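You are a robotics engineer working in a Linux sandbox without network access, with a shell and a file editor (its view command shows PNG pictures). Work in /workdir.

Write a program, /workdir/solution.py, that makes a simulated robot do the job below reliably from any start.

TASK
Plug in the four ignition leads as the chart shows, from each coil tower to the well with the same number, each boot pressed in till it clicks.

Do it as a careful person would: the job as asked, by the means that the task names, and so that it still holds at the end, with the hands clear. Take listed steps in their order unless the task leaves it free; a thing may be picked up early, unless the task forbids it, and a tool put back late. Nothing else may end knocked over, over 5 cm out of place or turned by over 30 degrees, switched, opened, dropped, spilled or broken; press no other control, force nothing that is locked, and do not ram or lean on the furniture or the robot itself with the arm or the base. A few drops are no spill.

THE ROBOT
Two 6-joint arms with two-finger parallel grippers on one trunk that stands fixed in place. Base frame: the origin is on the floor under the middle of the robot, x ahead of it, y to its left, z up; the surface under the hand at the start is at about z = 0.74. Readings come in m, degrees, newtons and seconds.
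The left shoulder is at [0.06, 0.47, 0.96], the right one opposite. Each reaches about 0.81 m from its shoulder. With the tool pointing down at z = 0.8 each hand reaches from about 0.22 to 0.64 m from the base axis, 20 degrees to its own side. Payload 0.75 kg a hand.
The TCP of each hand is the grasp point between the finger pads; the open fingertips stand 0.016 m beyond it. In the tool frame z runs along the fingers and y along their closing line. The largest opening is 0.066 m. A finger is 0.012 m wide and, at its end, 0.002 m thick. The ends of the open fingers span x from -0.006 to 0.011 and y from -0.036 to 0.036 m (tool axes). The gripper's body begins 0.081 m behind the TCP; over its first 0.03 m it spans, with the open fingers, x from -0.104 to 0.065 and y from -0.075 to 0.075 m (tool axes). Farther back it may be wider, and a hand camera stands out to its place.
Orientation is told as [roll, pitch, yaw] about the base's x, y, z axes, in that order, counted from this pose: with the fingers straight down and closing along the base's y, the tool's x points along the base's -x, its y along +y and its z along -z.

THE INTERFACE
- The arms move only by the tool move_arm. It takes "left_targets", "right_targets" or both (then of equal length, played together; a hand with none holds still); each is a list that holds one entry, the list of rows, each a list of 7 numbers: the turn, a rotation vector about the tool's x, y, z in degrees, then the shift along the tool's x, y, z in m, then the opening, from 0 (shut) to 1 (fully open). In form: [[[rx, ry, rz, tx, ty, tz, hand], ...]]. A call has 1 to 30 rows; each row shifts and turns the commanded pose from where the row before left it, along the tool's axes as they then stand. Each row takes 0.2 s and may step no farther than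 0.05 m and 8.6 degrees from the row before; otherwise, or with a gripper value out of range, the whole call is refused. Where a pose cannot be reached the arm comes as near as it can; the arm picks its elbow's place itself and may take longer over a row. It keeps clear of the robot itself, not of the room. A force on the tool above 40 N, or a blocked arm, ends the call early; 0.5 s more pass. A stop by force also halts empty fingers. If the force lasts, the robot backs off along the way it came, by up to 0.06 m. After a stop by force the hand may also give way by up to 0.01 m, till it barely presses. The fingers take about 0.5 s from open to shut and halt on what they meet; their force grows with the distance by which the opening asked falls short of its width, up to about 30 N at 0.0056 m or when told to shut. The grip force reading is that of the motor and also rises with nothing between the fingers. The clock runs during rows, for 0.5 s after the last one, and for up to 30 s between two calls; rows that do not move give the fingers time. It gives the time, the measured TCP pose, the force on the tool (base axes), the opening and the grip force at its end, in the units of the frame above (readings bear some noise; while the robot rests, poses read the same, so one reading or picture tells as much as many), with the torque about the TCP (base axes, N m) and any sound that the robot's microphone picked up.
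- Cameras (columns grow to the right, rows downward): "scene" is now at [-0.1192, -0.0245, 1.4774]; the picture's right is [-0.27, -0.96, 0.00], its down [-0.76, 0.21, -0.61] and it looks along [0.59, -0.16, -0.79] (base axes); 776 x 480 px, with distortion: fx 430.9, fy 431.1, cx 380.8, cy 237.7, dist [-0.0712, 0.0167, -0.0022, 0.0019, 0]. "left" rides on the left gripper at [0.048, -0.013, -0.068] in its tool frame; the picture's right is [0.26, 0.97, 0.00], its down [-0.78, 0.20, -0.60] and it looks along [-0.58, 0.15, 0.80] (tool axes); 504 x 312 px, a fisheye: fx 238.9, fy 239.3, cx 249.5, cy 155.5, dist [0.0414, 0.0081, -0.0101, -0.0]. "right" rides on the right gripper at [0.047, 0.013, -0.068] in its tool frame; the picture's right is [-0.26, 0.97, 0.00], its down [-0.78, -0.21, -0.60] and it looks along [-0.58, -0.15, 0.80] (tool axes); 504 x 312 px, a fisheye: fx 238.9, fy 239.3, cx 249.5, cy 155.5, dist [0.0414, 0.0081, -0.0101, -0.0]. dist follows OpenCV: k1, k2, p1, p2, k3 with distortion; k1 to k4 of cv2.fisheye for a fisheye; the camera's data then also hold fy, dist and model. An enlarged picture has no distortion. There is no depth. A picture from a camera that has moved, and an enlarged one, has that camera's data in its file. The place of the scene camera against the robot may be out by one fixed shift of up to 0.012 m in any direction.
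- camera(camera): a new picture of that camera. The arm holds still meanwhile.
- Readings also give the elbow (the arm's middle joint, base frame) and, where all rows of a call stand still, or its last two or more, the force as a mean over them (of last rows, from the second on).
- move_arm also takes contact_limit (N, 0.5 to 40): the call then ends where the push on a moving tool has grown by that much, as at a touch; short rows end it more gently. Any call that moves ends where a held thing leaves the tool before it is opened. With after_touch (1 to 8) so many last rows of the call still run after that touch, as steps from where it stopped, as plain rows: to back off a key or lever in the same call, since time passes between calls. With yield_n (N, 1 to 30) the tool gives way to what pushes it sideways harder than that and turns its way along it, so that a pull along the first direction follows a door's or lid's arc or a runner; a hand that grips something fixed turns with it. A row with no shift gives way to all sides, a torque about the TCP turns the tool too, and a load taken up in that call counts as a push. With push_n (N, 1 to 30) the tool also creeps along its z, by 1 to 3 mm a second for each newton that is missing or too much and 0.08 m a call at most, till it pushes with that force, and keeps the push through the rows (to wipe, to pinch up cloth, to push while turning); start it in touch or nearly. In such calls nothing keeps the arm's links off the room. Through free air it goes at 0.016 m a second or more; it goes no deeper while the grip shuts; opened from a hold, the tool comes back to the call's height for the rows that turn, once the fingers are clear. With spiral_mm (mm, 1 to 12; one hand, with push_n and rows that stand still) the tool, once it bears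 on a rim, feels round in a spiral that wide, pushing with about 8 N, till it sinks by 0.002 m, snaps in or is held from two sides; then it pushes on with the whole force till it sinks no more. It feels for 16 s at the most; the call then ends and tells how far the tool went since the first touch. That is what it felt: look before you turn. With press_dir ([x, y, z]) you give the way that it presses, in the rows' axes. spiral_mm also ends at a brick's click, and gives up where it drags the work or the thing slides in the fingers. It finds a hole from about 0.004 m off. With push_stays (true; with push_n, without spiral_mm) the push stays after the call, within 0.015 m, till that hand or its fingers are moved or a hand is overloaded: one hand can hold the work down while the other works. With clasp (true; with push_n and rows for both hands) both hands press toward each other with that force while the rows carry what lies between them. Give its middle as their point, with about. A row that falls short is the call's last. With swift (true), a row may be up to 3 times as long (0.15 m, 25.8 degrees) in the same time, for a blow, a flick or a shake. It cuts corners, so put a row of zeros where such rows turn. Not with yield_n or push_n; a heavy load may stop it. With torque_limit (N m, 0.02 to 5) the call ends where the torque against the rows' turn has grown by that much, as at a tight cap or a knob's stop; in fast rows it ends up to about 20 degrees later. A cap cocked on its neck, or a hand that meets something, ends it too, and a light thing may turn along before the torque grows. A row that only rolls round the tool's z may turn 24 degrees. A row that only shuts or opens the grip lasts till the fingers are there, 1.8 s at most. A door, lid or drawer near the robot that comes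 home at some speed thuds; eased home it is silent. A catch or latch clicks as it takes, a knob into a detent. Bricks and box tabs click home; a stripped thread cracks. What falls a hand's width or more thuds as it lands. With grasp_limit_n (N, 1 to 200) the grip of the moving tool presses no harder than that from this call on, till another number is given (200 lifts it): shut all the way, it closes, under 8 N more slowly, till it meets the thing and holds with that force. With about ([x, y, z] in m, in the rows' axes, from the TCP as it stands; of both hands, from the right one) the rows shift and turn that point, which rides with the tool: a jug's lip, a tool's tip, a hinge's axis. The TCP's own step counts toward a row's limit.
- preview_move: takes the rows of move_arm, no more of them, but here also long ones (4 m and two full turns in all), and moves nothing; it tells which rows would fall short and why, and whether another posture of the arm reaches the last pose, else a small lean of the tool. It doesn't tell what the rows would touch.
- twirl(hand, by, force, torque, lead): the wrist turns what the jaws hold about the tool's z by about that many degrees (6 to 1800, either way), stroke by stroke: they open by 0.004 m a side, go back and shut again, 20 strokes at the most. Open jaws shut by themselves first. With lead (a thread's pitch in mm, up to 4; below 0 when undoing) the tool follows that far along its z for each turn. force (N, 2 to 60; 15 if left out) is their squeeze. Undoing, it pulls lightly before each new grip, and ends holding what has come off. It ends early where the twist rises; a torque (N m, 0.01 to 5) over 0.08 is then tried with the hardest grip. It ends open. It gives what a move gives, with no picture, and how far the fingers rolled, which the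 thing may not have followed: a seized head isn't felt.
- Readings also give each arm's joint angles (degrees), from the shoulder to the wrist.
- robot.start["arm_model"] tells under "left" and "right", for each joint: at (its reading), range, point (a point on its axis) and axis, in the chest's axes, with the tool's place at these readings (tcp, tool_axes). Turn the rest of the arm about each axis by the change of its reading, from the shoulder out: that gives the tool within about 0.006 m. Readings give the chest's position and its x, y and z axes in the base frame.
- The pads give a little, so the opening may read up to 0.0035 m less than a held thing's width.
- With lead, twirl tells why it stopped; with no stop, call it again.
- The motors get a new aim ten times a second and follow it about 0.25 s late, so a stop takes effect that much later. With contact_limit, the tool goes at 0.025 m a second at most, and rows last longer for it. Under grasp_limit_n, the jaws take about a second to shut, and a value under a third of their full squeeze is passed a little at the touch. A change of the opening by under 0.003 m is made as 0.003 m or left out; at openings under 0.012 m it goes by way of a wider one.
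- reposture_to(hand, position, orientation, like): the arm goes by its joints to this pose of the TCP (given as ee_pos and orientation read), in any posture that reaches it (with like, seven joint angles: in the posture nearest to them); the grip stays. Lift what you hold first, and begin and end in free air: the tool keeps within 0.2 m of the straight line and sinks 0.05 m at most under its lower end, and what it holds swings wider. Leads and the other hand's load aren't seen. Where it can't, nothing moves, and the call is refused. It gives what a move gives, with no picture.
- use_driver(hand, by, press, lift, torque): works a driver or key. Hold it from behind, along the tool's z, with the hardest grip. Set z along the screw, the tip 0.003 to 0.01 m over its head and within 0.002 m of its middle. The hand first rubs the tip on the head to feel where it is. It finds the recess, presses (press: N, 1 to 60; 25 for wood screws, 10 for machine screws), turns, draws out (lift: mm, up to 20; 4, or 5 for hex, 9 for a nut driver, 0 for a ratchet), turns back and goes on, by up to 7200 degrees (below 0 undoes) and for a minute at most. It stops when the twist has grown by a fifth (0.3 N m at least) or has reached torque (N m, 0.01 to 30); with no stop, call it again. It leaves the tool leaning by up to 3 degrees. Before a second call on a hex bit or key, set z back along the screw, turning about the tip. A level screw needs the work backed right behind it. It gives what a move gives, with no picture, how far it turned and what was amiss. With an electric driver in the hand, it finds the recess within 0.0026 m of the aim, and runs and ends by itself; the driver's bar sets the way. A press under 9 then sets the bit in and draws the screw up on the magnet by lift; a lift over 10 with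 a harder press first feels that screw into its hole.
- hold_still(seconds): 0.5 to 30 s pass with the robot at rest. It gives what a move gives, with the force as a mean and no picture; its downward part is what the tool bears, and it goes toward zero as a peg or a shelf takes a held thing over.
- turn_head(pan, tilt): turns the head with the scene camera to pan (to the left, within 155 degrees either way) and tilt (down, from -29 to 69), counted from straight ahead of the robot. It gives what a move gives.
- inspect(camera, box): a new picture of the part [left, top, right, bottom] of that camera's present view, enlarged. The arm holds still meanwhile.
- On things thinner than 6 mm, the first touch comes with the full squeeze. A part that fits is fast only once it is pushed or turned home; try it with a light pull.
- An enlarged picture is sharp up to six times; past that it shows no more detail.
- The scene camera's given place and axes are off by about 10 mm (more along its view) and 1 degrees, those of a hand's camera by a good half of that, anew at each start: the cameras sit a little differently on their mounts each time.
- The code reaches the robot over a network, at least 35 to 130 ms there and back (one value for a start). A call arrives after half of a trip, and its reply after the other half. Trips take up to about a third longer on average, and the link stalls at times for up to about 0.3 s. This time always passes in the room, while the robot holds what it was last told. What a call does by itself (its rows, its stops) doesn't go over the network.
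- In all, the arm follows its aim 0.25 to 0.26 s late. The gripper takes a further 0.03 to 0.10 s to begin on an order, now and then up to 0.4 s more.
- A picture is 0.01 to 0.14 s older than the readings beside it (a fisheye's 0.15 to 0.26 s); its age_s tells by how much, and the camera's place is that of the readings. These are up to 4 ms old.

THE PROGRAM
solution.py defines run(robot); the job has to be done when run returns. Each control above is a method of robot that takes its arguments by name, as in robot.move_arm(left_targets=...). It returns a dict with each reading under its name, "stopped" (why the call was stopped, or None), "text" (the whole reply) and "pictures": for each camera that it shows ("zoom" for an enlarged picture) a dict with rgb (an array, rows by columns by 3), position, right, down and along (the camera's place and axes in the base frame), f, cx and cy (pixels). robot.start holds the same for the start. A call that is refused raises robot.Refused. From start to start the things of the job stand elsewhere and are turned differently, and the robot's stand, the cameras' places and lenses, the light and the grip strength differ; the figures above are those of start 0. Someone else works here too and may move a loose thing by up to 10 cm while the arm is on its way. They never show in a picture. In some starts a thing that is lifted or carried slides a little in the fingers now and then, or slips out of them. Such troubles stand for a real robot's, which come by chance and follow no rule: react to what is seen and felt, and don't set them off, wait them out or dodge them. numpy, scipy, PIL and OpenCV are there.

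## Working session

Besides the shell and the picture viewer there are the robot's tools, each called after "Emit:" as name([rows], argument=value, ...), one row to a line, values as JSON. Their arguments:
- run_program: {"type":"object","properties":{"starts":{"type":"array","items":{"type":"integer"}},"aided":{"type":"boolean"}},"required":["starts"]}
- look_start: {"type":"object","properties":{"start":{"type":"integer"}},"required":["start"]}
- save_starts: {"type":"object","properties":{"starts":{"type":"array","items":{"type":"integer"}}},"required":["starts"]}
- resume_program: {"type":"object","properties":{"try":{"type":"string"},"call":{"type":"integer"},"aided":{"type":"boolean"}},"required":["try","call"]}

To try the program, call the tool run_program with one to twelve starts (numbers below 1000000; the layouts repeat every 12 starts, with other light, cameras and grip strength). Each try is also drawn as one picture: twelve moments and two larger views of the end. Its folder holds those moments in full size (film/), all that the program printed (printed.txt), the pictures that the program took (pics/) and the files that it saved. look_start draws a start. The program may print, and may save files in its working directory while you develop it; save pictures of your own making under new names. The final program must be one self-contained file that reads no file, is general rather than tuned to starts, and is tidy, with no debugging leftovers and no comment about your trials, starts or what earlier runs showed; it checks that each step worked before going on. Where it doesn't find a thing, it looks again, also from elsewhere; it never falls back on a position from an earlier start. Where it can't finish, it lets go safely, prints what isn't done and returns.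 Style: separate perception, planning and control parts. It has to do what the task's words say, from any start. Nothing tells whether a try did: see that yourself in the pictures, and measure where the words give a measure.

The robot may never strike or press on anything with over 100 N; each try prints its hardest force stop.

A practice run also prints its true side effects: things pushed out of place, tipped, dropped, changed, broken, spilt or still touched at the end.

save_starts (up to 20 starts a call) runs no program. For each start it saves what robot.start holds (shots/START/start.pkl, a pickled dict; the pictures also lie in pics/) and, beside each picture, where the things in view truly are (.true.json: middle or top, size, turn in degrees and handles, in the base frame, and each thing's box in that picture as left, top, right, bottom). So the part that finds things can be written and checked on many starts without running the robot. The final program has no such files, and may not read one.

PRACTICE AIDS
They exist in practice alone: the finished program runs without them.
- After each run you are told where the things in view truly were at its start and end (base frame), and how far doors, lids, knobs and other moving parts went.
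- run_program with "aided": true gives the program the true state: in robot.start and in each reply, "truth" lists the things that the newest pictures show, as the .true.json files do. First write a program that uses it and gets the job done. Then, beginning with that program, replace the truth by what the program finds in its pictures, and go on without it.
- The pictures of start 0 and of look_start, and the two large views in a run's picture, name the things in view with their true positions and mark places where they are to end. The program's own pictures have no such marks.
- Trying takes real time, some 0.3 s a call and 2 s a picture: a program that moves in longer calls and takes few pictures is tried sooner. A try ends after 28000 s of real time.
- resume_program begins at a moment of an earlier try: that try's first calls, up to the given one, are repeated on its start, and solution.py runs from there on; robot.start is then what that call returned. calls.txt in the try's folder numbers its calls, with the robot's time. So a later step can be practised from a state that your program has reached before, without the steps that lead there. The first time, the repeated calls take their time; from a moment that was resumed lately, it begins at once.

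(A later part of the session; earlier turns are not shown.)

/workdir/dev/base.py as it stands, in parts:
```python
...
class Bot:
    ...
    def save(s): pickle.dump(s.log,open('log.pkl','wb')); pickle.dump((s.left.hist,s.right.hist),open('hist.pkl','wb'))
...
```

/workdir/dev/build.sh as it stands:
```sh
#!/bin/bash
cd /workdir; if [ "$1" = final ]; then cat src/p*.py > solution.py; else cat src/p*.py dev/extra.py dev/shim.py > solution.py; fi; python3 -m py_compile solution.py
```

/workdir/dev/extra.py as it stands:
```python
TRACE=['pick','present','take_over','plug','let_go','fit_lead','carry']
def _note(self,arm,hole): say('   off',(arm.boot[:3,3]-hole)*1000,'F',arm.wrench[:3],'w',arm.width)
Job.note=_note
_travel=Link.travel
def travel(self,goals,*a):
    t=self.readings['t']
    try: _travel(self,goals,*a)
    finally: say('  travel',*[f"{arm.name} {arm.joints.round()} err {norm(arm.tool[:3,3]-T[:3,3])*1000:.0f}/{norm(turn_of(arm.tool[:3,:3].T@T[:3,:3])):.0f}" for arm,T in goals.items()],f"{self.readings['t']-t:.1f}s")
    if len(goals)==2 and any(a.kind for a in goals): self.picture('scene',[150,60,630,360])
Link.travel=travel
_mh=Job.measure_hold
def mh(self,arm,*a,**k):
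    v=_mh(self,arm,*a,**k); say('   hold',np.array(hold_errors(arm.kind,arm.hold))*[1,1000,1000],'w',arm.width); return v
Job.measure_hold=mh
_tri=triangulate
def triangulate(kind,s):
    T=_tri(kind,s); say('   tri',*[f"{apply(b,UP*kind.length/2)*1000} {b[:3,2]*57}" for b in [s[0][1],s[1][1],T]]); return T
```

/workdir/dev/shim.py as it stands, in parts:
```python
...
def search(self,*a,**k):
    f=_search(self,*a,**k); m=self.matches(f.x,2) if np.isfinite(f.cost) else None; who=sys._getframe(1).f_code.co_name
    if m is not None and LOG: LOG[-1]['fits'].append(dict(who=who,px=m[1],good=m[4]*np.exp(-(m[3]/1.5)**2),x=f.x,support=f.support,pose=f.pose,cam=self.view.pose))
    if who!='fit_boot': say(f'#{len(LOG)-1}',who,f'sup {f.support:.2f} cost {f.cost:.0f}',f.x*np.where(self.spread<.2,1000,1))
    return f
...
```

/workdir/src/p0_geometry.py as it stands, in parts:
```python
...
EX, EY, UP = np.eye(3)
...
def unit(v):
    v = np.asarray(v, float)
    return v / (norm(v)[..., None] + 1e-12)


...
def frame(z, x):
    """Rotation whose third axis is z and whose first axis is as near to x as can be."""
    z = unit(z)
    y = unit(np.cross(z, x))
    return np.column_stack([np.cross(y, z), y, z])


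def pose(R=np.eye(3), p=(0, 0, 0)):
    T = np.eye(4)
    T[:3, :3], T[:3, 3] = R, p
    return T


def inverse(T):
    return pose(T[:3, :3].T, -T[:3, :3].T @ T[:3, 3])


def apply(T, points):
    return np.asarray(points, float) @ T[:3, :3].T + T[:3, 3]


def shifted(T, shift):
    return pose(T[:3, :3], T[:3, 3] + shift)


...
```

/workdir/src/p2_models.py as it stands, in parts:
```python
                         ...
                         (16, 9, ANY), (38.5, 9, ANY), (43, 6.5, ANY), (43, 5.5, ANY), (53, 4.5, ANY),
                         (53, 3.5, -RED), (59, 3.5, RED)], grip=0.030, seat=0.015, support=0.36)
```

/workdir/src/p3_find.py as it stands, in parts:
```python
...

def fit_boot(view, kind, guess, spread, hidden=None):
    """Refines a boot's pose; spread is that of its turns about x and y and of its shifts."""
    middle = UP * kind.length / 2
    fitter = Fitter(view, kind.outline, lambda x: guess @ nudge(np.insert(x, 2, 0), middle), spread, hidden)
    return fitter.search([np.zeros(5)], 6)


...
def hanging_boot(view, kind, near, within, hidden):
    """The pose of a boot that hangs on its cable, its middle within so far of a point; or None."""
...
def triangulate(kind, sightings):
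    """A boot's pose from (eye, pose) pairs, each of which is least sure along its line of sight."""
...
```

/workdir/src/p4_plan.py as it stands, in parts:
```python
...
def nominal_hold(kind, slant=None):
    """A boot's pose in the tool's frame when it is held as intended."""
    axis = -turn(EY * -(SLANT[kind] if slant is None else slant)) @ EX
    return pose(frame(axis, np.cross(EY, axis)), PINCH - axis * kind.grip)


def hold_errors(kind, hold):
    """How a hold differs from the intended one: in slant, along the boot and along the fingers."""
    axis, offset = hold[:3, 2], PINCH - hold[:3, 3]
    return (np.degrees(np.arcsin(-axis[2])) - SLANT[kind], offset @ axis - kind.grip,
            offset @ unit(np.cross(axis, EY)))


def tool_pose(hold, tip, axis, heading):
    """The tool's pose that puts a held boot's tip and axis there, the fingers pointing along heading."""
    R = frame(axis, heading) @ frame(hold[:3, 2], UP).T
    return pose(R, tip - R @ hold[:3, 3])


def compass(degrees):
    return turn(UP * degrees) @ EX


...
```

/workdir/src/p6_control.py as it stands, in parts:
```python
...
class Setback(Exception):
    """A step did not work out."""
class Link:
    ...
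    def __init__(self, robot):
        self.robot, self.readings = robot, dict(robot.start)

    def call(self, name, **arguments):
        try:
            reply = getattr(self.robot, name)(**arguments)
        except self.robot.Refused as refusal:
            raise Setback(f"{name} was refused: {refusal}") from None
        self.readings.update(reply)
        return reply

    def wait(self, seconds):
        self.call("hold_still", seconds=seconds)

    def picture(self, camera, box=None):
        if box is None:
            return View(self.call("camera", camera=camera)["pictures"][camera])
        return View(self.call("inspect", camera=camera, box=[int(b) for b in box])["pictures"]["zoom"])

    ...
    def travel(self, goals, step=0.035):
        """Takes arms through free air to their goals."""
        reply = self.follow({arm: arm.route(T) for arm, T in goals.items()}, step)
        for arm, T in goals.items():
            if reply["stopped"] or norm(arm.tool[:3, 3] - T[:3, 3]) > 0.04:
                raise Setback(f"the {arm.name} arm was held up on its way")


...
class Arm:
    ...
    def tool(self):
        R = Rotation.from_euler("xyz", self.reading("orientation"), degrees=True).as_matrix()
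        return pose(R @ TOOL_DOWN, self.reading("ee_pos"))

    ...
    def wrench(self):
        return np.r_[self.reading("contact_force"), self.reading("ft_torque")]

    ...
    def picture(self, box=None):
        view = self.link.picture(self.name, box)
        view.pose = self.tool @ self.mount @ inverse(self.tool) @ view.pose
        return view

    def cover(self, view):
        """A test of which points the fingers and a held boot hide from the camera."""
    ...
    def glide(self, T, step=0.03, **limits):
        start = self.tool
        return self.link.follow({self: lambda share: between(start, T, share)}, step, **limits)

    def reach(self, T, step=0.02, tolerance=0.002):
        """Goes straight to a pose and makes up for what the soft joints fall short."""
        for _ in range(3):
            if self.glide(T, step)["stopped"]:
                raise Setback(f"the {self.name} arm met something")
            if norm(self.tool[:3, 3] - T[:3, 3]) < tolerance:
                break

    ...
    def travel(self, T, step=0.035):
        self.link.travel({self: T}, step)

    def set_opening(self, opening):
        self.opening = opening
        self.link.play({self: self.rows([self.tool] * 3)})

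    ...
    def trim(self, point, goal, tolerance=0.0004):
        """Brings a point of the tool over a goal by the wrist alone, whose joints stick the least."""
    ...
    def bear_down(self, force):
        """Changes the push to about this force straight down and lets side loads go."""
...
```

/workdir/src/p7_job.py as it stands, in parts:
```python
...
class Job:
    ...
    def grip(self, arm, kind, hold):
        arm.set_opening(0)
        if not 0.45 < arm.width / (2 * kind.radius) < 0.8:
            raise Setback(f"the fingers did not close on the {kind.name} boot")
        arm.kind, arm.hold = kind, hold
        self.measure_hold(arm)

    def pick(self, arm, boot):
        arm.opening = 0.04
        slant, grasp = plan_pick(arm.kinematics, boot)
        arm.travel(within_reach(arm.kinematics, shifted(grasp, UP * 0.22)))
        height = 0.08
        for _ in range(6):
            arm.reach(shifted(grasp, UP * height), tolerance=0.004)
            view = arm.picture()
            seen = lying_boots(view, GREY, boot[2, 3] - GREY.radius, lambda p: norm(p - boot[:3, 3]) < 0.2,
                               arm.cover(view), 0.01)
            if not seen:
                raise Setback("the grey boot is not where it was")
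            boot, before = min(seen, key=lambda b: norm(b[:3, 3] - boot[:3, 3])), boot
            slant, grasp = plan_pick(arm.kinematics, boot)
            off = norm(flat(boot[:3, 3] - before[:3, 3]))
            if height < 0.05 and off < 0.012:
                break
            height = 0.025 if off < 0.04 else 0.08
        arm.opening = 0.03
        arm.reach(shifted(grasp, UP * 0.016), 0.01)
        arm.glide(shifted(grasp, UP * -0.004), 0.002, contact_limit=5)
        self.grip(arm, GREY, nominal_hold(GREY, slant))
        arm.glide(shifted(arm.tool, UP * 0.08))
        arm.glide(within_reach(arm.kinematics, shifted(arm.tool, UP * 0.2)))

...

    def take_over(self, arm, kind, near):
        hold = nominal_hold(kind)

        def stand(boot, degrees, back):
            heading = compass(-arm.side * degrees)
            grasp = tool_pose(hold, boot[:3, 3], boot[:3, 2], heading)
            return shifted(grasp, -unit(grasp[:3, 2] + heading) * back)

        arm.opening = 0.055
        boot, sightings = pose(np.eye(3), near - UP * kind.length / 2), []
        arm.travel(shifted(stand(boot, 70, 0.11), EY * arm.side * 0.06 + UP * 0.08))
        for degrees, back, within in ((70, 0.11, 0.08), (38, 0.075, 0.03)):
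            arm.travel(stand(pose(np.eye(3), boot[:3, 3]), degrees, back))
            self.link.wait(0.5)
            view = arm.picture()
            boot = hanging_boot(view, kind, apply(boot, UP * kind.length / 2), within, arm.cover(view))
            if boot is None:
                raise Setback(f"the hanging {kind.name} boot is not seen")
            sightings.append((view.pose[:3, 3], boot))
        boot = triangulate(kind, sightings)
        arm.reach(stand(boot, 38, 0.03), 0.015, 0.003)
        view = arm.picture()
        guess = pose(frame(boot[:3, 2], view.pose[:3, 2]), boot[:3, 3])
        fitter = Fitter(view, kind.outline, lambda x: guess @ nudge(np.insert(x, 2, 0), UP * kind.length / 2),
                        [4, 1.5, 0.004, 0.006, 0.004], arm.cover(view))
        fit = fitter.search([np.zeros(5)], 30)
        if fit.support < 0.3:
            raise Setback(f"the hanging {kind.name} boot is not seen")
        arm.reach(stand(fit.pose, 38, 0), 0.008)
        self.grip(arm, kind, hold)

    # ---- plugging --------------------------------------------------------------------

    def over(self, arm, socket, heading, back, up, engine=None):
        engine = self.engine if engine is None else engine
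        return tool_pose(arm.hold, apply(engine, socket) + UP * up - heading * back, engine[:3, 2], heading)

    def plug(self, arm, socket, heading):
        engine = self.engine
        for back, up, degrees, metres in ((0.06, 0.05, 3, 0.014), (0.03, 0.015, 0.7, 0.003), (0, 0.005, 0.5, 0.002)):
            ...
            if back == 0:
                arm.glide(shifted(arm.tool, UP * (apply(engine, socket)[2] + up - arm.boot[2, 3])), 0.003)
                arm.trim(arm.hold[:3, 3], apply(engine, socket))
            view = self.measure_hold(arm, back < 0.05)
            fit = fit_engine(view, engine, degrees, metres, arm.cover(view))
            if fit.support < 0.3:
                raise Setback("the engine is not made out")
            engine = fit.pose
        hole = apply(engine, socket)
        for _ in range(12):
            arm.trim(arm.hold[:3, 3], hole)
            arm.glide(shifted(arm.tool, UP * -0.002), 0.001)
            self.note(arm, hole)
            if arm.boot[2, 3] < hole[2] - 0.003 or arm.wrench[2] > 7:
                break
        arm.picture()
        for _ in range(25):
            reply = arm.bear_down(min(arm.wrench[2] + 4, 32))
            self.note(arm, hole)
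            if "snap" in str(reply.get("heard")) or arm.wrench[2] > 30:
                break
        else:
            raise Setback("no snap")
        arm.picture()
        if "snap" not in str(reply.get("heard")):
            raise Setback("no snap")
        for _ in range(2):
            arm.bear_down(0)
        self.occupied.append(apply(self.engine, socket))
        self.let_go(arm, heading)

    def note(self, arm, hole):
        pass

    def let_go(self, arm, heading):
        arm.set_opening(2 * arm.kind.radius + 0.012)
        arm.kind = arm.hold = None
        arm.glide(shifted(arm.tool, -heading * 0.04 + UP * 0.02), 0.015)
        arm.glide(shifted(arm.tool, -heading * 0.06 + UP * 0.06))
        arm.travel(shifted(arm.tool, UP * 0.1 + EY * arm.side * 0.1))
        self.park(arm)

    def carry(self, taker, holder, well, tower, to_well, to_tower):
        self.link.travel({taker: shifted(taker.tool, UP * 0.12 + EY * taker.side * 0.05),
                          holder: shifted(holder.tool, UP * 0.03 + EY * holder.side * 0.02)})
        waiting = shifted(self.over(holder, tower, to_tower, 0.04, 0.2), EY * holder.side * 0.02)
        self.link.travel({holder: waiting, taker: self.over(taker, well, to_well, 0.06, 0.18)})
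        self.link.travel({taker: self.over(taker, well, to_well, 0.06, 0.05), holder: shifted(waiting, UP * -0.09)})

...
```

View /workdir/tmp/a.png

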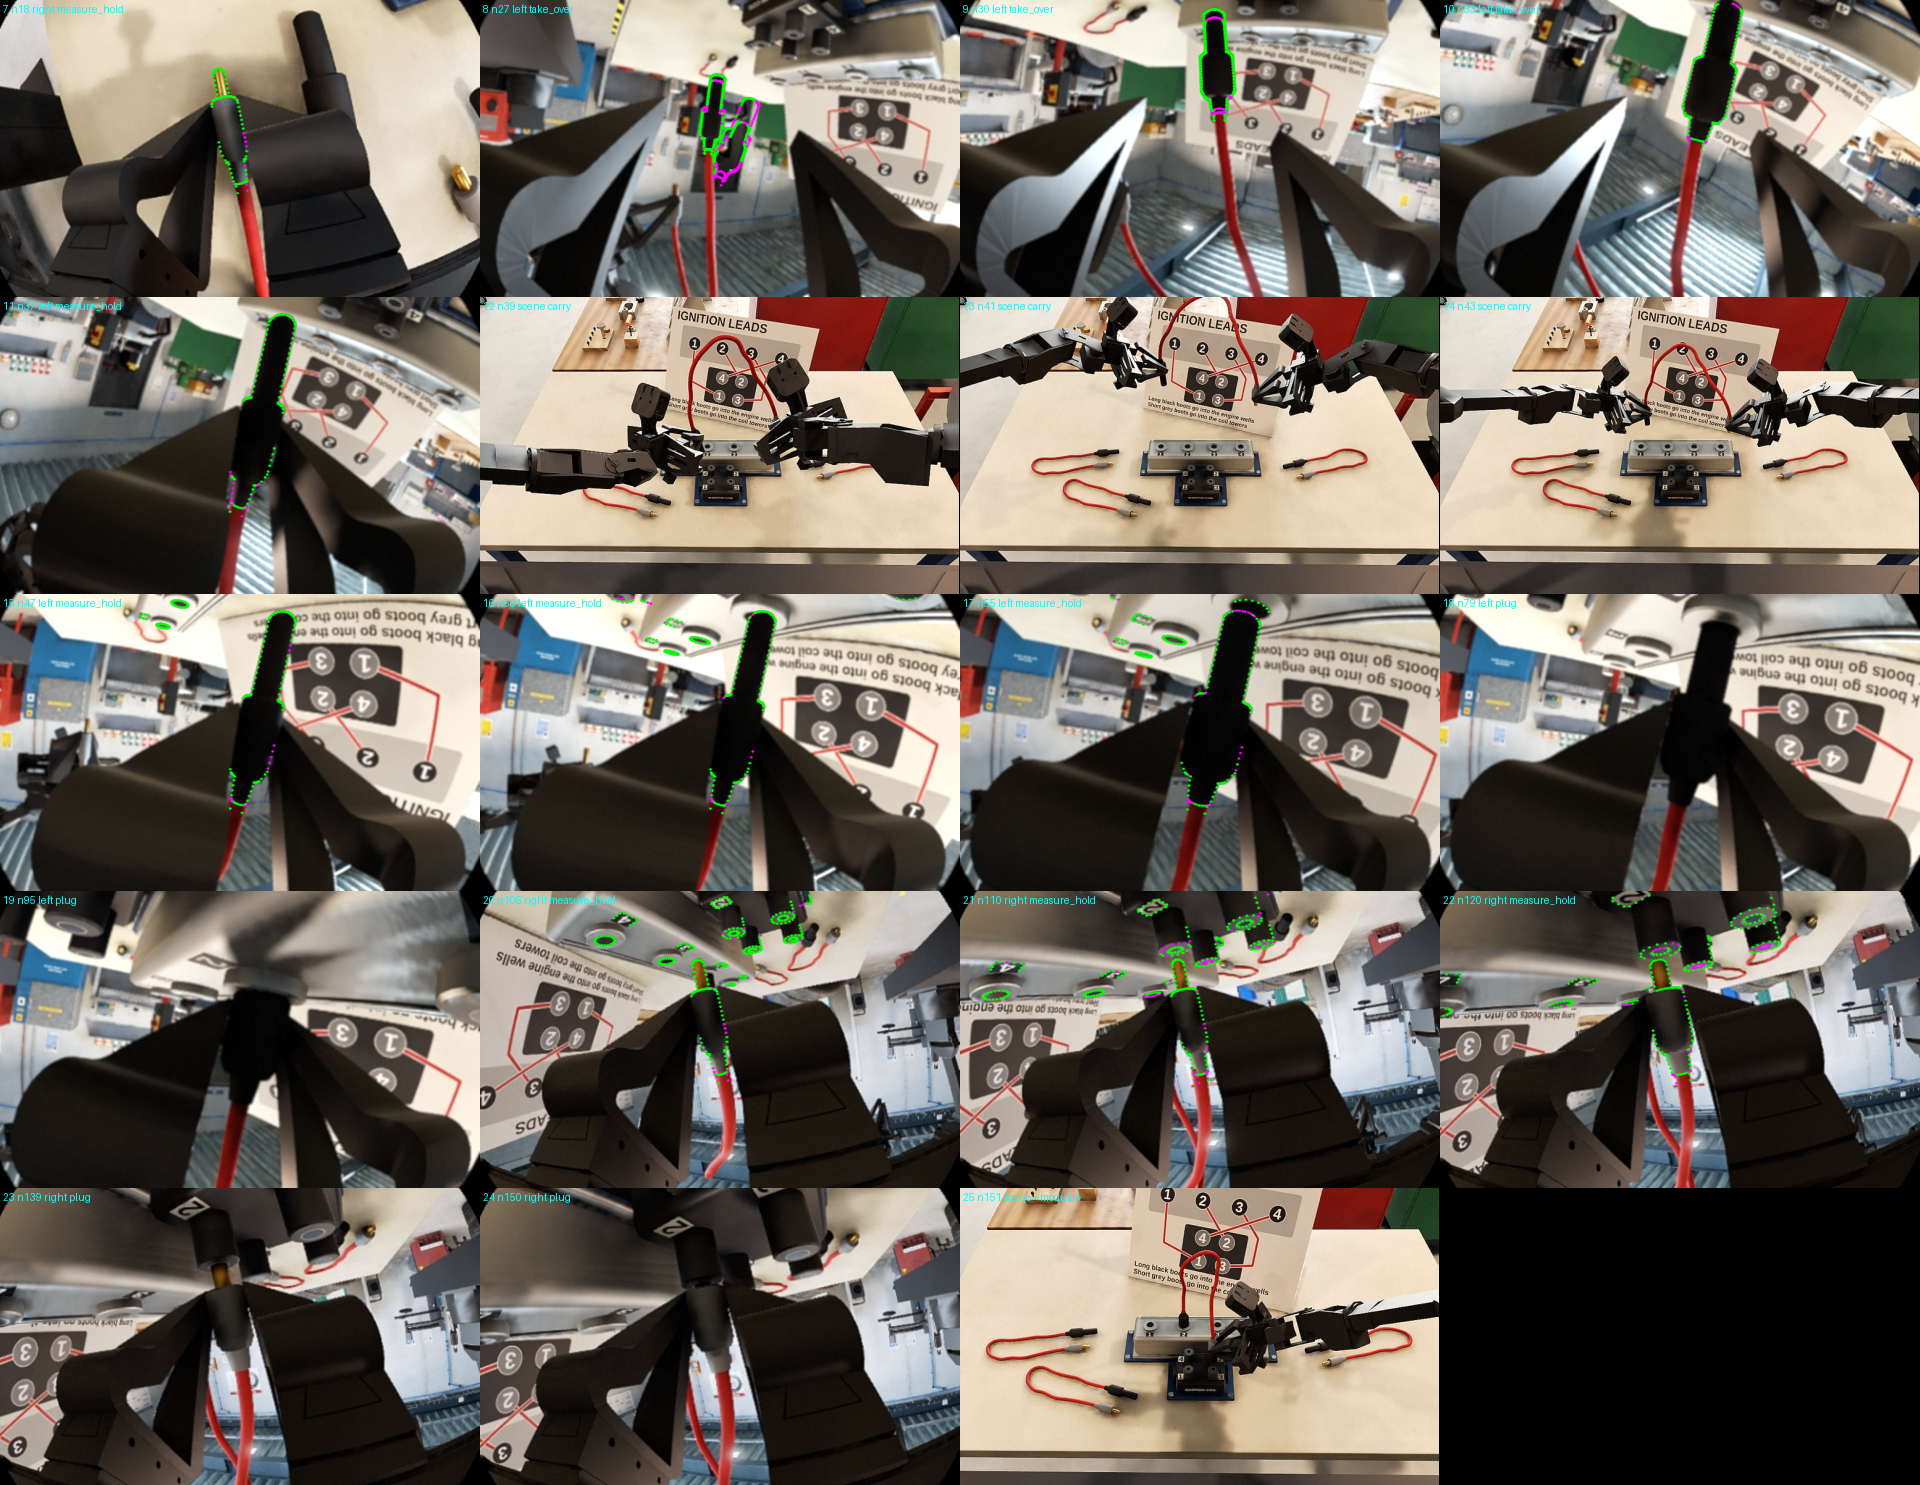

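```bash
cd /workdir && python3 - <<'E'
p='src/p3_find.py'; s=open(p).read()
s=s.replace('''def fit_boot(view, kind, guess, spread, hidden=None):''','''def fit_boot(view, kind, guess, spread, hidden=None, reach=6):''').replace("return fitter.search([np.zeros(5)], 6)","return fitter.search([np.zeros(5)], reach)")
open(p,'w').write(s)
p='src/p2_models.py'; s=open(p).read()
s=s.replace("grip=0.030","grip=0.033")
open(p,'w').write(s)
p='src/p6_control.py'; s=open(p).read()
s=s.replace('''        self.robot, self.readings = robot, dict(robot.start)
''','''        self.robot, self.readings = robot, dict(robot.start)
        self.clicks = 0
''').replace('''        self.readings.update(reply)
''','''        self.readings.update(reply)
        self.clicks += any(sound in str(reply.get("heard")) for sound in ("snap", "click"))
''')
open(p,'w').write(s)
p='src/p7_job.py'; s=open(p).read()
s=s.replace('''        arm.glide(shifted(grasp, UP * -0.004), 0.002, contact_limit=5)
''','''        arm.glide(shifted(grasp, UP * -0.004), 0.002, contact_limit=8)
        self.note(arm, grasp[:3, 3])
        for _ in range(2):
            arm.bear_down(4)
            self.note(arm, grasp[:3, 3])
''')
a=s.index('    def take_over'); b=s.index('    # ---- plugging')
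s=s[:a]+'''    def take_over(self, arm, kind, near):
        hold, heading = nominal_hold(kind), compass(-arm.side * 72)

        def stand(middle, axis, back, aside=0):
            grasp = tool_pose(hold, middle - axis * kind.length / 2, axis, heading)
            return shifted(grasp, -unit(grasp[:3, 2] + heading) * back + EX * aside)

        arm.opening = 0.055
        axis, sightings = unit(UP - 0.15 * heading), []
        arm.travel(shifted(stand(near, axis, 0.18, 0.03), UP * 0.06))
        for back, aside, within in ((0.11, 0.06, 0.08), (0.075, 0, 0.03)):
            arm.travel(stand(near, axis, back, aside))
            self.link.wait(0.5)
            view = arm.picture()
            boot = hanging_boot(view, kind, near, within, arm.cover(view))
            if boot is None:
                raise Setback(f"the hanging {kind.name} boot is not seen")
            sightings.append((view.pose[:3, 3], boot))
            near = apply(boot, UP * kind.length / 2)
        boot = triangulate(kind, sightings)
        arm.reach(stand(apply(boot, UP * kind.length / 2), boot[:3, 2], 0.025), 0.015, 0.003)
        view = arm.picture()
        fit = fit_boot(view, kind, pose(frame(boot[:3, 2], view.pose[:3, 2]), boot[:3, 3]),
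                       [4, 1.5, 0.005, 0.006, 0.005], arm.cover(view), 30)
        if fit.support < 0.3:
            raise Setback(f"the hanging {kind.name} boot is not seen")
        arm.reach(stand(apply(fit.pose, UP * kind.length / 2), fit.pose[:3, 2], 0), 0.008)
        self.grip(arm, kind, hold)

'''+s[b:]
a=s.index('        hole = apply(engine, socket)\n'); b=s.index('    def note(')
s=s[:a]+'''        hole = apply(engine, socket)
        for _ in range(12):
            if arm.boot[2, 3] > hole[2] - 0.001:
                arm.trim(arm.hold[:3, 3], hole)
            arm.glide(shifted(arm.tool, UP * -0.002), 0.001)
            self.note(arm, hole)
            if arm.boot[2, 3] < hole[2] - 0.003 or arm.wrench[2] > 7:
                break
        arm.picture()
        for _ in range(3):
            if self.press(arm, hole):
                break
            if arm.boot[2, 3] > hole[2] - 0.008:
                raise Setback("on the rim")
            arm.picture()
            self.regrip(arm, 0.005)
        else:
            raise Setback("no snap")
        arm.picture()
        self.occupied.append(apply(self.engine, socket))
        self.let_go(arm, heading)

    def press(self, arm, hole):
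        clicks = self.link.clicks
        for _ in range(30):
            limit = 32 if arm.boot[2, 3] < hole[2] - 0.006 else 16
            if self.link.clicks > clicks or arm.wrench[2] > limit:
                break
            arm.bear_down(min(arm.wrench[2] + 5, limit + 3))
            self.note(arm, hole)
        if self.link.clicks > clicks:
            arm.bear_down(min(arm.wrench[2] + 3, 30))
            self.note(arm, hole)
        for _ in range(2):
            arm.bear_down(0)
            self.note(arm, hole)
        return self.link.clicks > clicks

    def regrip(self, arm, higher):
        boot = arm.boot
        arm.set_opening(2 * arm.kind.radius + 0.006)
        arm.reach(shifted(tool_pose(nominal_hold(arm.kind), boot[:3, 3], boot[:3, 2], arm.tool[:3, 2]),
                          UP * (higher + hold_errors(arm.kind, arm.hold)[1])), 0.003)
        arm.set_opening(0)
        arm.hold = inverse(arm.tool) @ boot

'''+s[b:]
open(p,'w').write(s)
p='dev/extra.py'; s=open(p).read()
s=s.replace("(arm.boot[:3,3]-hole)","((arm.boot if arm.kind else arm.tool)[:3,3]-hole)").replace("'carry']","'carry','regrip']")
open(p,'w').write(s)
E
bash dev/build.sh
```

```text
(no output)
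```

Emit:
run_program(starts=[9,2], aided=true)

```text
start 9: the program ran to its end; ended at 55 s after 28 calls; force stops 0; side effects: ig lead tower is still touched; picture: runs/019_start9/film.png
truly, at the start (base frame, m): ignition lead middle [0.511, 0.388, 0.745]; long plug boot middle [0.549, 0.268, 0.75], turned 6.0 degrees; short coil boot middle [0.505, 0.27, 0.749], turned 16.0 degrees; ignition lead middle [0.406, 0.285, 0.745]; long plug boot middle [0.387, 0.161, 0.75], turned -21.0 degrees; short coil boot middle [0.348, 0.183, 0.749], turned -11.0 degrees; ignition lead middle [0.351, -0.298, 0.745]; long plug boot middle [0.406, -0.185, 0.75], turned -17.0 degrees; short coil boot middle [0.362, -0.181, 0.749], turned -8.0 degrees; ignition lead middle [0.528, -0.385, 0.745]; long plug boot middle [0.509, -0.26, 0.75], turned 17.0 degrees; short coil boot middle [0.47, -0.283, 0.749], turned 27.0 degrees
truly, at the end (base frame, m): ignition lead middle [0.511, 0.388, 0.745]; long plug boot middle [0.549, 0.268, 0.75], turned 6.0 degrees; short coil boot middle [0.505, 0.27, 0.749], turned 16.0 degrees; ignition lead middle [0.406, 0.285, 0.745]; long plug boot middle [0.387, 0.161, 0.75], turned -21.0 degrees; short coil boot middle [0.348, 0.183, 0.749], turned -11.0 degrees; ignition lead middle [0.352, 0.01, 1.049]; long plug boot middle [0.349, -0.005, 0.893], turned 12.0 degrees; short coil boot middle [0.356, -0.088, 1.008], turned 18.0 degrees; ignition lead middle [0.528, -0.385, 0.745]; long plug boot middle [0.509, -0.26, 0.75], turned 17.0 degrees; short coil boot middle [0.47, -0.283, 0.749], turned 27.0 degrees; ignition chart middle [0.775, -0.043, 0.873], turned -109.0 degrees
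EXC Setback('the hanging black boot is not seen')

start 2: the program ran to its end; ended at 133 s after 96 calls; force stops 0; side effects: ig lead well is still touched; ig lead tower is still touched; ig lead is still touched; picture: runs/019_start2/film.png
truly, at the start (base frame, m): ignition lead middle [0.586, 0.287, 0.745]; long plug boot middle [0.628, 0.168, 0.75], turned 8.0 degrees; short coil boot middle [0.583, 0.169, 0.749], turned 17.0 degrees; ignition lead middle [0.449, 0.186, 0.745]; long plug boot middle [0.435, 0.061, 0.75], turned -18.0 degrees; short coil boot middle [0.395, 0.082, 0.749], turned -9.0 degrees; ignition lead middle [0.415, -0.38, 0.745]; long plug boot middle [0.446, -0.258, 0.75], turned -6.0 degrees; short coil boot middle [0.402, -0.263, 0.749], turned 4.0 degrees; ignition lead middle [0.603, -0.488, 0.745]; long plug boot middle [0.606, -0.362, 0.75], turned 7.0 degrees; short coil boot middle [0.564, -0.377, 0.749], turned 17.0 degrees
truly, at the end (base frame, m): ignition lead middle [0.586, 0.287, 0.745]; long plug boot middle [0.628, 0.168, 0.75], turned 8.0 degrees; short coil boot middle [0.583, 0.169, 0.749], turned 17.0 degrees; ignition lead middle [0.449, 0.186, 0.745]; long plug boot middle [0.435, 0.061, 0.75], turned -18.0 degrees; short coil boot middle [0.395, 0.082, 0.749], turned -9.0 degrees; ignition lead middle [0.554, -0.096, 0.977]; long plug boot middle [0.563, -0.065, 0.817], turned 28.0 degrees; short coil boot middle [0.497, -0.187, 0.938], turned 65.0 degrees; ignition lead middle [0.603, -0.488, 0.745]; long plug boot middle [0.606, -0.362, 0.75], turned 7.0 degrees; short coil boot middle [0.564, -0.377, 0.749], turned 17.0 degrees; ignition chart middle [0.79, -0.058, 0.873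], turned -94.0 degrees
EXC Setback('move_arm was refused: row 1 steps farther than a row can; nothing moved')
```

```bash
cd /workdir && cut -c1-200 runs/019_start9/trace.txt | grep -v '^ \|^$' | tail -22; echo; cut -c1-200 runs/019_start2/trace.txt | grep -v '^ \|^$' | tail -n +8; python3 dev/show.py 019_start9 3 600 7: ; cp tmp/a.png tmp/b.png;  python3 dev/show.py 019_start2 4 480 7:
```

```text
[5] #2 find_engine sup 0.60 cost -295 [  1.1 -25.   -0.4]
[6] #3 fit_engine sup 0.75 cost -369 [ -0.6  -0.7  -0.4 -25.5  11.6  11.1]
[6] > fit_lead t 4.3
[7] > pick right t 4.3
[8]   travel right [ 30.  -6. 120.  32.  43. 119.] err 5/1 10.7s
[15] move_arm ["stopped in row 9 (right hand): the force on the tool changed by as much as was asked; the commanded pose now lies on the row's line, as far along as the tool got"]
[15]    off [0.3 1.  8.1] F [-2.6 -1.1  3.9] w 0.0301
[16]    off [1.6 1.1 8.5] F [0.1 0.4 0.5] w 0.0301
[17]    off [1.5 1.  8.4] F [-0.5 -0.1  3.6] w 0.0301
[19] #7 held_boot sup 0.56 cost -53 [ -0.8  -1.7   8.2  -3.7   2.1 -15. ]
[19]    hold [ 1.7 -1.8  8.2] w 0.0112
[21] > present right t 34.5
[22]   travel right [ 51. -20. 132. -63.  37.  61.] err 6/2 6.7s
[23]   travel right [ 69.   5. 109. -62.  46.  77.] err 7/1 2.9s
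[23] > take_over left t 44.1
[24]   travel left [ 39. -14. 146. -64. -34.  46.] err 4/1 6.5s
[25]   travel left [ 42.  13. 133. -46. -40.  27.] err 3/1 2.5s
[27] ! in take_over : the hanging black boot is not seen
[27] ! in fit_lead : the hanging black boot is not seen
[27] Traceback (most recent call last):
<run_path>.Setback: the hanging black boot is not seen
[28] END t 54.1

[8]   travel right [ 12.   3. 112.  40.  62.  87.] err 7/1 10.3s
[18] move_arm ["stopped in row 15 (right hand): the force on the tool changed by as much as was asked; the commanded pose now lies on the row's line, as far along as the tool got"]
[18]    off [-0.1 -0.9  1.7] F [-2.3 -0.3  4.6] w 0.0302
[19]    off [-0.2 -0.9  1.8] F [-2.1 -0.8  1.9] w 0.0302
[20]    off [-0.4 -1.   1.7] F [0.9 1.2 2.3] w 0.03
[22] #7 held_boot sup 0.59 cost -53 [0.6 0.7 1.1 1.5 0.2 0.9]
[22]    hold [-0.7 -0.2  1.1] w 0.0108
[24] > present right t 37.8
[26]   travel right [ 40. -13. 125. -66.  27.  55.] err 13/2 7.6s
[27]   travel right [ 60.  10. 104. -65.  38.  72.] err 10/2 3.0s
[27] > take_over left t 48.4
[28]   travel left [ 30.  -3. 135. -74. -40.  50.] err 4/1 6.7s
[29]   travel left [ 34.  20. 121. -58. -41.  35.] err 4/1 2.5s
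[32]   travel left [ 39.  18. 123. -54. -40.  33.] err 3/0 1.6s
[34]    tri [404.3   5.6 889.6] [-5.4 12.6 55.3] [404.4   7.3 890.4] [-5.4 13.  55.2] [404.    8.1 890.1] [-5.5 13.2 55.2]
[40] #11 held_boot sup 0.66 cost -64 [-0.1 -7.1 -2.9  0.1  0.4 23.3]
[40]    hold [ 7.1 -0.8 -2.8] w 0.0127
[40] > carry left right t 69.3
[41]   travel left [ 39.  10. 114. -66. -36.  50.] err 9/1 right [ 59.   6. 104. -60.  38.  65.] err 10/1 3.1s
[43]   travel right [  17.    9.   98. -120.  -50.   95.] err 7/1 left [ 41.  39.  48.  22.  44. -28.] err 5/1 4.0s
[45]   travel left [ 41.  44.  62.  37.  26. -47.] err 12/1 right [  17.   17.  104. -108.  -43.   78.] err 10/1 2.7s
[46] > plug left t 79.1
[48] #15 held_boot sup 0.69 cost -66 [ 0.1  0.7  0.5 -0.4 -0.3 22.5]
[48]    hold [ 6.4 -0.4 -2.3] w 0.0127
[48] #15 fit_engine sup 0.78 cost -49 [ -0.6  -1.1   0.1 -11.7   8.8   4.6]
[51] #16 held_boot sup 0.67 cost -64 [ 0.2 -0.7  0.4 -0.2  0.6 24.3]
[51]    hold [ 7.1 -1.  -1.9] w 0.0127
[51] #16 fit_engine sup 0.77 cost -54 [-0.2 -0.2 -0.1  0.  -0.3  1.9]
[55] #17 held_boot sup 0.64 cost -59 [ 0.1  5.7 -1.5  0.7 -0.9 12.9]
[55]    hold [ 1.3  0.2 -3.4] w 0.0193
[55] #17 fit_engine sup 0.79 cost -48 [ 0.5  0.3  0.1 -0.9  1.8 -3.2]
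[62]    off [ 1.8 -2.   9.7] F [ 0.4 -1.   1. ] w 0.0193
[69]    off [ 0.5 -0.8  6.7] F [ 1.2 -0.3  1. ] w 0.0193
[71]    off [-0.2  0.   3.4] F [-0.9 -0.5  1.1] w 0.0193
[72]    off [ 0.1 -0.3  2.6] F [-0.2  0.8  0.2] w 0.0193
[73]    off [ 0.2 -0.5  1.8] F [-1.9  0.8  1.6] w 0.0193
[79]    off [-0.1 -0.  -0.8] F [-1.6  1.   2.1] w 0.0192
[80]    off [-0.  -0.4 -2. ] F [-4.6  1.9  3.5] w 0.0192
[81]    off [-0.1 -0.7 -3.1] F [-0.2 -0.7  1.9] w 0.0192
[83]    off [-0.3 -0.2 -6.2] F [-1.6  0.9  4.9] w 0.0192
[84]    off [-0.1 -0.2 -6.5] F [ 0.7  0.  11.4] w 0.0192
[85]    off [-0.3 -0.1 -7.1] F [ 0.3  0.5 15.2] w 0.0192
[86]    off [-0.3  0.1 -7.6] F [ 1.4 -1.5 19.4] w 0.0192
[87]    off [-0.4  0.2 -8.4] F [-0.3  0.4 21.7] w 0.0192
[88]    off [ -2.8   4.5 -23.9] F [ 8.7 -8.7 19.9] w 0.0192
[89]    off [ -3.    4.6 -24.6] F [  9.5 -10.5  20.3] w 0.0192
[90]    off [ -2.7   4.6 -25.4] F [  7.6 -10.5  22.4] w 0.0192
[91]    off [ -2.8   4.2 -27.6] F [ 7.6 -8.2 24.9] w 0.0192
[92]    off [ -2.5   4.5 -29.5] F [  8.5 -11.2  26.6] w 0.0192
[93] move_arm ['heard: snap']
[93]    off [ -2.5   4.2 -32.3] F [ 10.3 -12.3  28.6] w 0.0192
[94]    off [ -2.2   4.  -32.6] F [ 1.5 -1.9 32.9] w 0.0192
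[94] REFUSED move_arm was refused: row 1 steps farther than a row can; nothing moved
[94] ! in plug : move_arm was refused: row 1 steps farther than a row can; nothing moved
[94] ! in fit_lead : move_arm was refused: row 1 steps farther than a row can; nothing moved
[94] ^
<run_path>.Setback: move_arm was refused: row 1 steps farther than a row can; nothing moved
[95] END t 133.1
```

View /workdir/tmp/b.png

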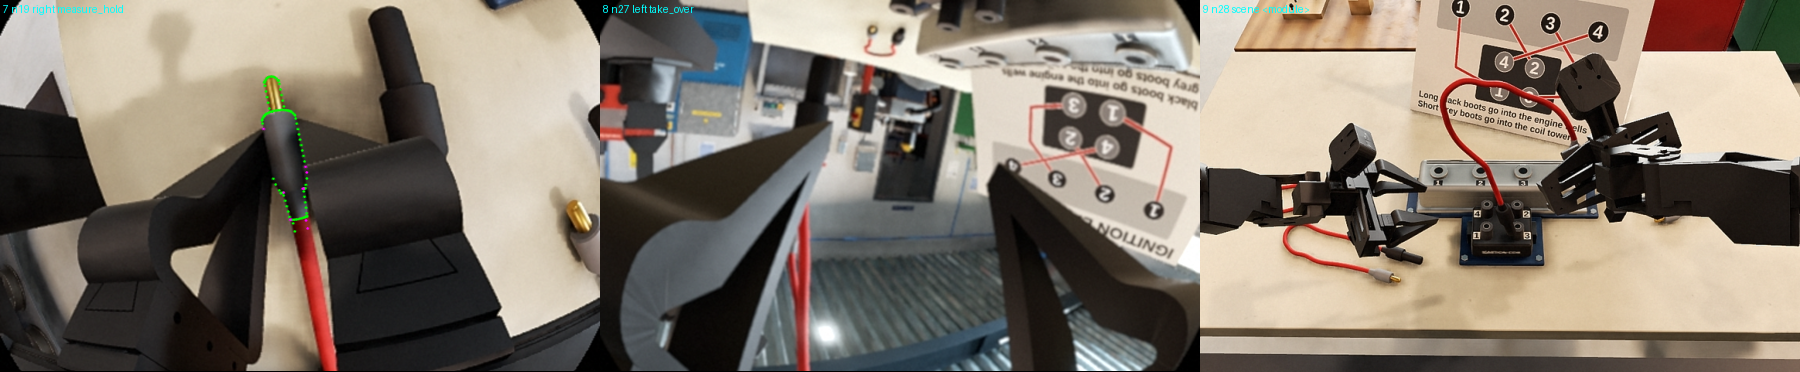

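```bash
cd /workdir && python3 dev/show.py 019_start9 2 900 0 1; cp tmp/a.png tmp/b.png; python3 dev/show.py 019_start2 2 900 0 1; python3 - <<'E'
from PIL import Image
a,b=Image.open('/workdir/tmp/b.png'),Image.open('/workdir/tmp/a.png')
M=Image.new('RGB',(1800,a.size[1]*2)); M.paste(a,(0,0)); M.paste(b,(0,a.size[1])); M.save('/workdir/tmp/a.png')
E
head -4 runs/019_start2/trace.txt; cat dev/vis.py
```

```text
[1]   travel left [ 22. -22. 105.   1.  98.  21.] err 1/1 right [ 22. -22. 105.   0.  98.  22.] err 2/0 3.2s
[3] #0 fit_fingers sup 0.78 cost -48 [-0.3  0.   0.2  6.6 -4.5  0.5]
[4] #1 fit_fingers sup 0.78 cost -48 [ 0.3 -0.1 -0.6 -2.8  1.3 -5.2]
[5] #2 find_engine sup 0.58 cost -278 [  49.5 -119.5    0.6]
import pickle,time,sys,glob
for f in sorted(glob.glob('/workdir/src/p[0-5]*.py')): exec(open(f).read())
np.set_printoptions(precision=1,suppress=True,linewidth=220)
R0=np.diag([-1.,1,-1])
def rot_of(o): return Rotation.from_euler('xyz',o,degrees=True).as_matrix()@R0
def load(run): return pickle.load(open(sorted(glob.glob(f'/workdir/runs/{run}*'))[0]+'/log.pkl','rb'))
def draw(im,v,shape,T,k=1,hidden=None):
    F=Fitter(v,shape,lambda x:T,[1],hidden); m=F.matches(np.zeros(1),2)
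    if m is None: return im
    for p,d,s in zip(m[1],m[3],m[4]):
        cv2.circle(im,tuple(int(c) for c in np.round(((p+.5)*k-.5)*16)),14,(0,255,0) if s*np.exp(-(d/1.5)**2)>0.25 else (255,0,255),-1,cv2.LINE_AA,4)
    return im
def big(v,k): return cv2.resize(v.rgb,None,fx=k,fy=k,interpolation=cv2.INTER_CUBIC).copy()
def sheet(ims,cols,W,path='/workdir/tmp/a.png',asp=.62):
    from PIL import Image
    H=int(W*asp); M=Image.new('RGB',(W*cols,H*((len(ims)+cols-1)//cols)))
    for i,a in enumerate(ims):
        im=Image.fromarray(a); k=min(W/im.width,H/im.height); M.paste(im.resize((int(im.width*k),int(im.height*k)),Image.LANCZOS),((i%cols)*W,(i//cols)*H))
    M.save(path)
```

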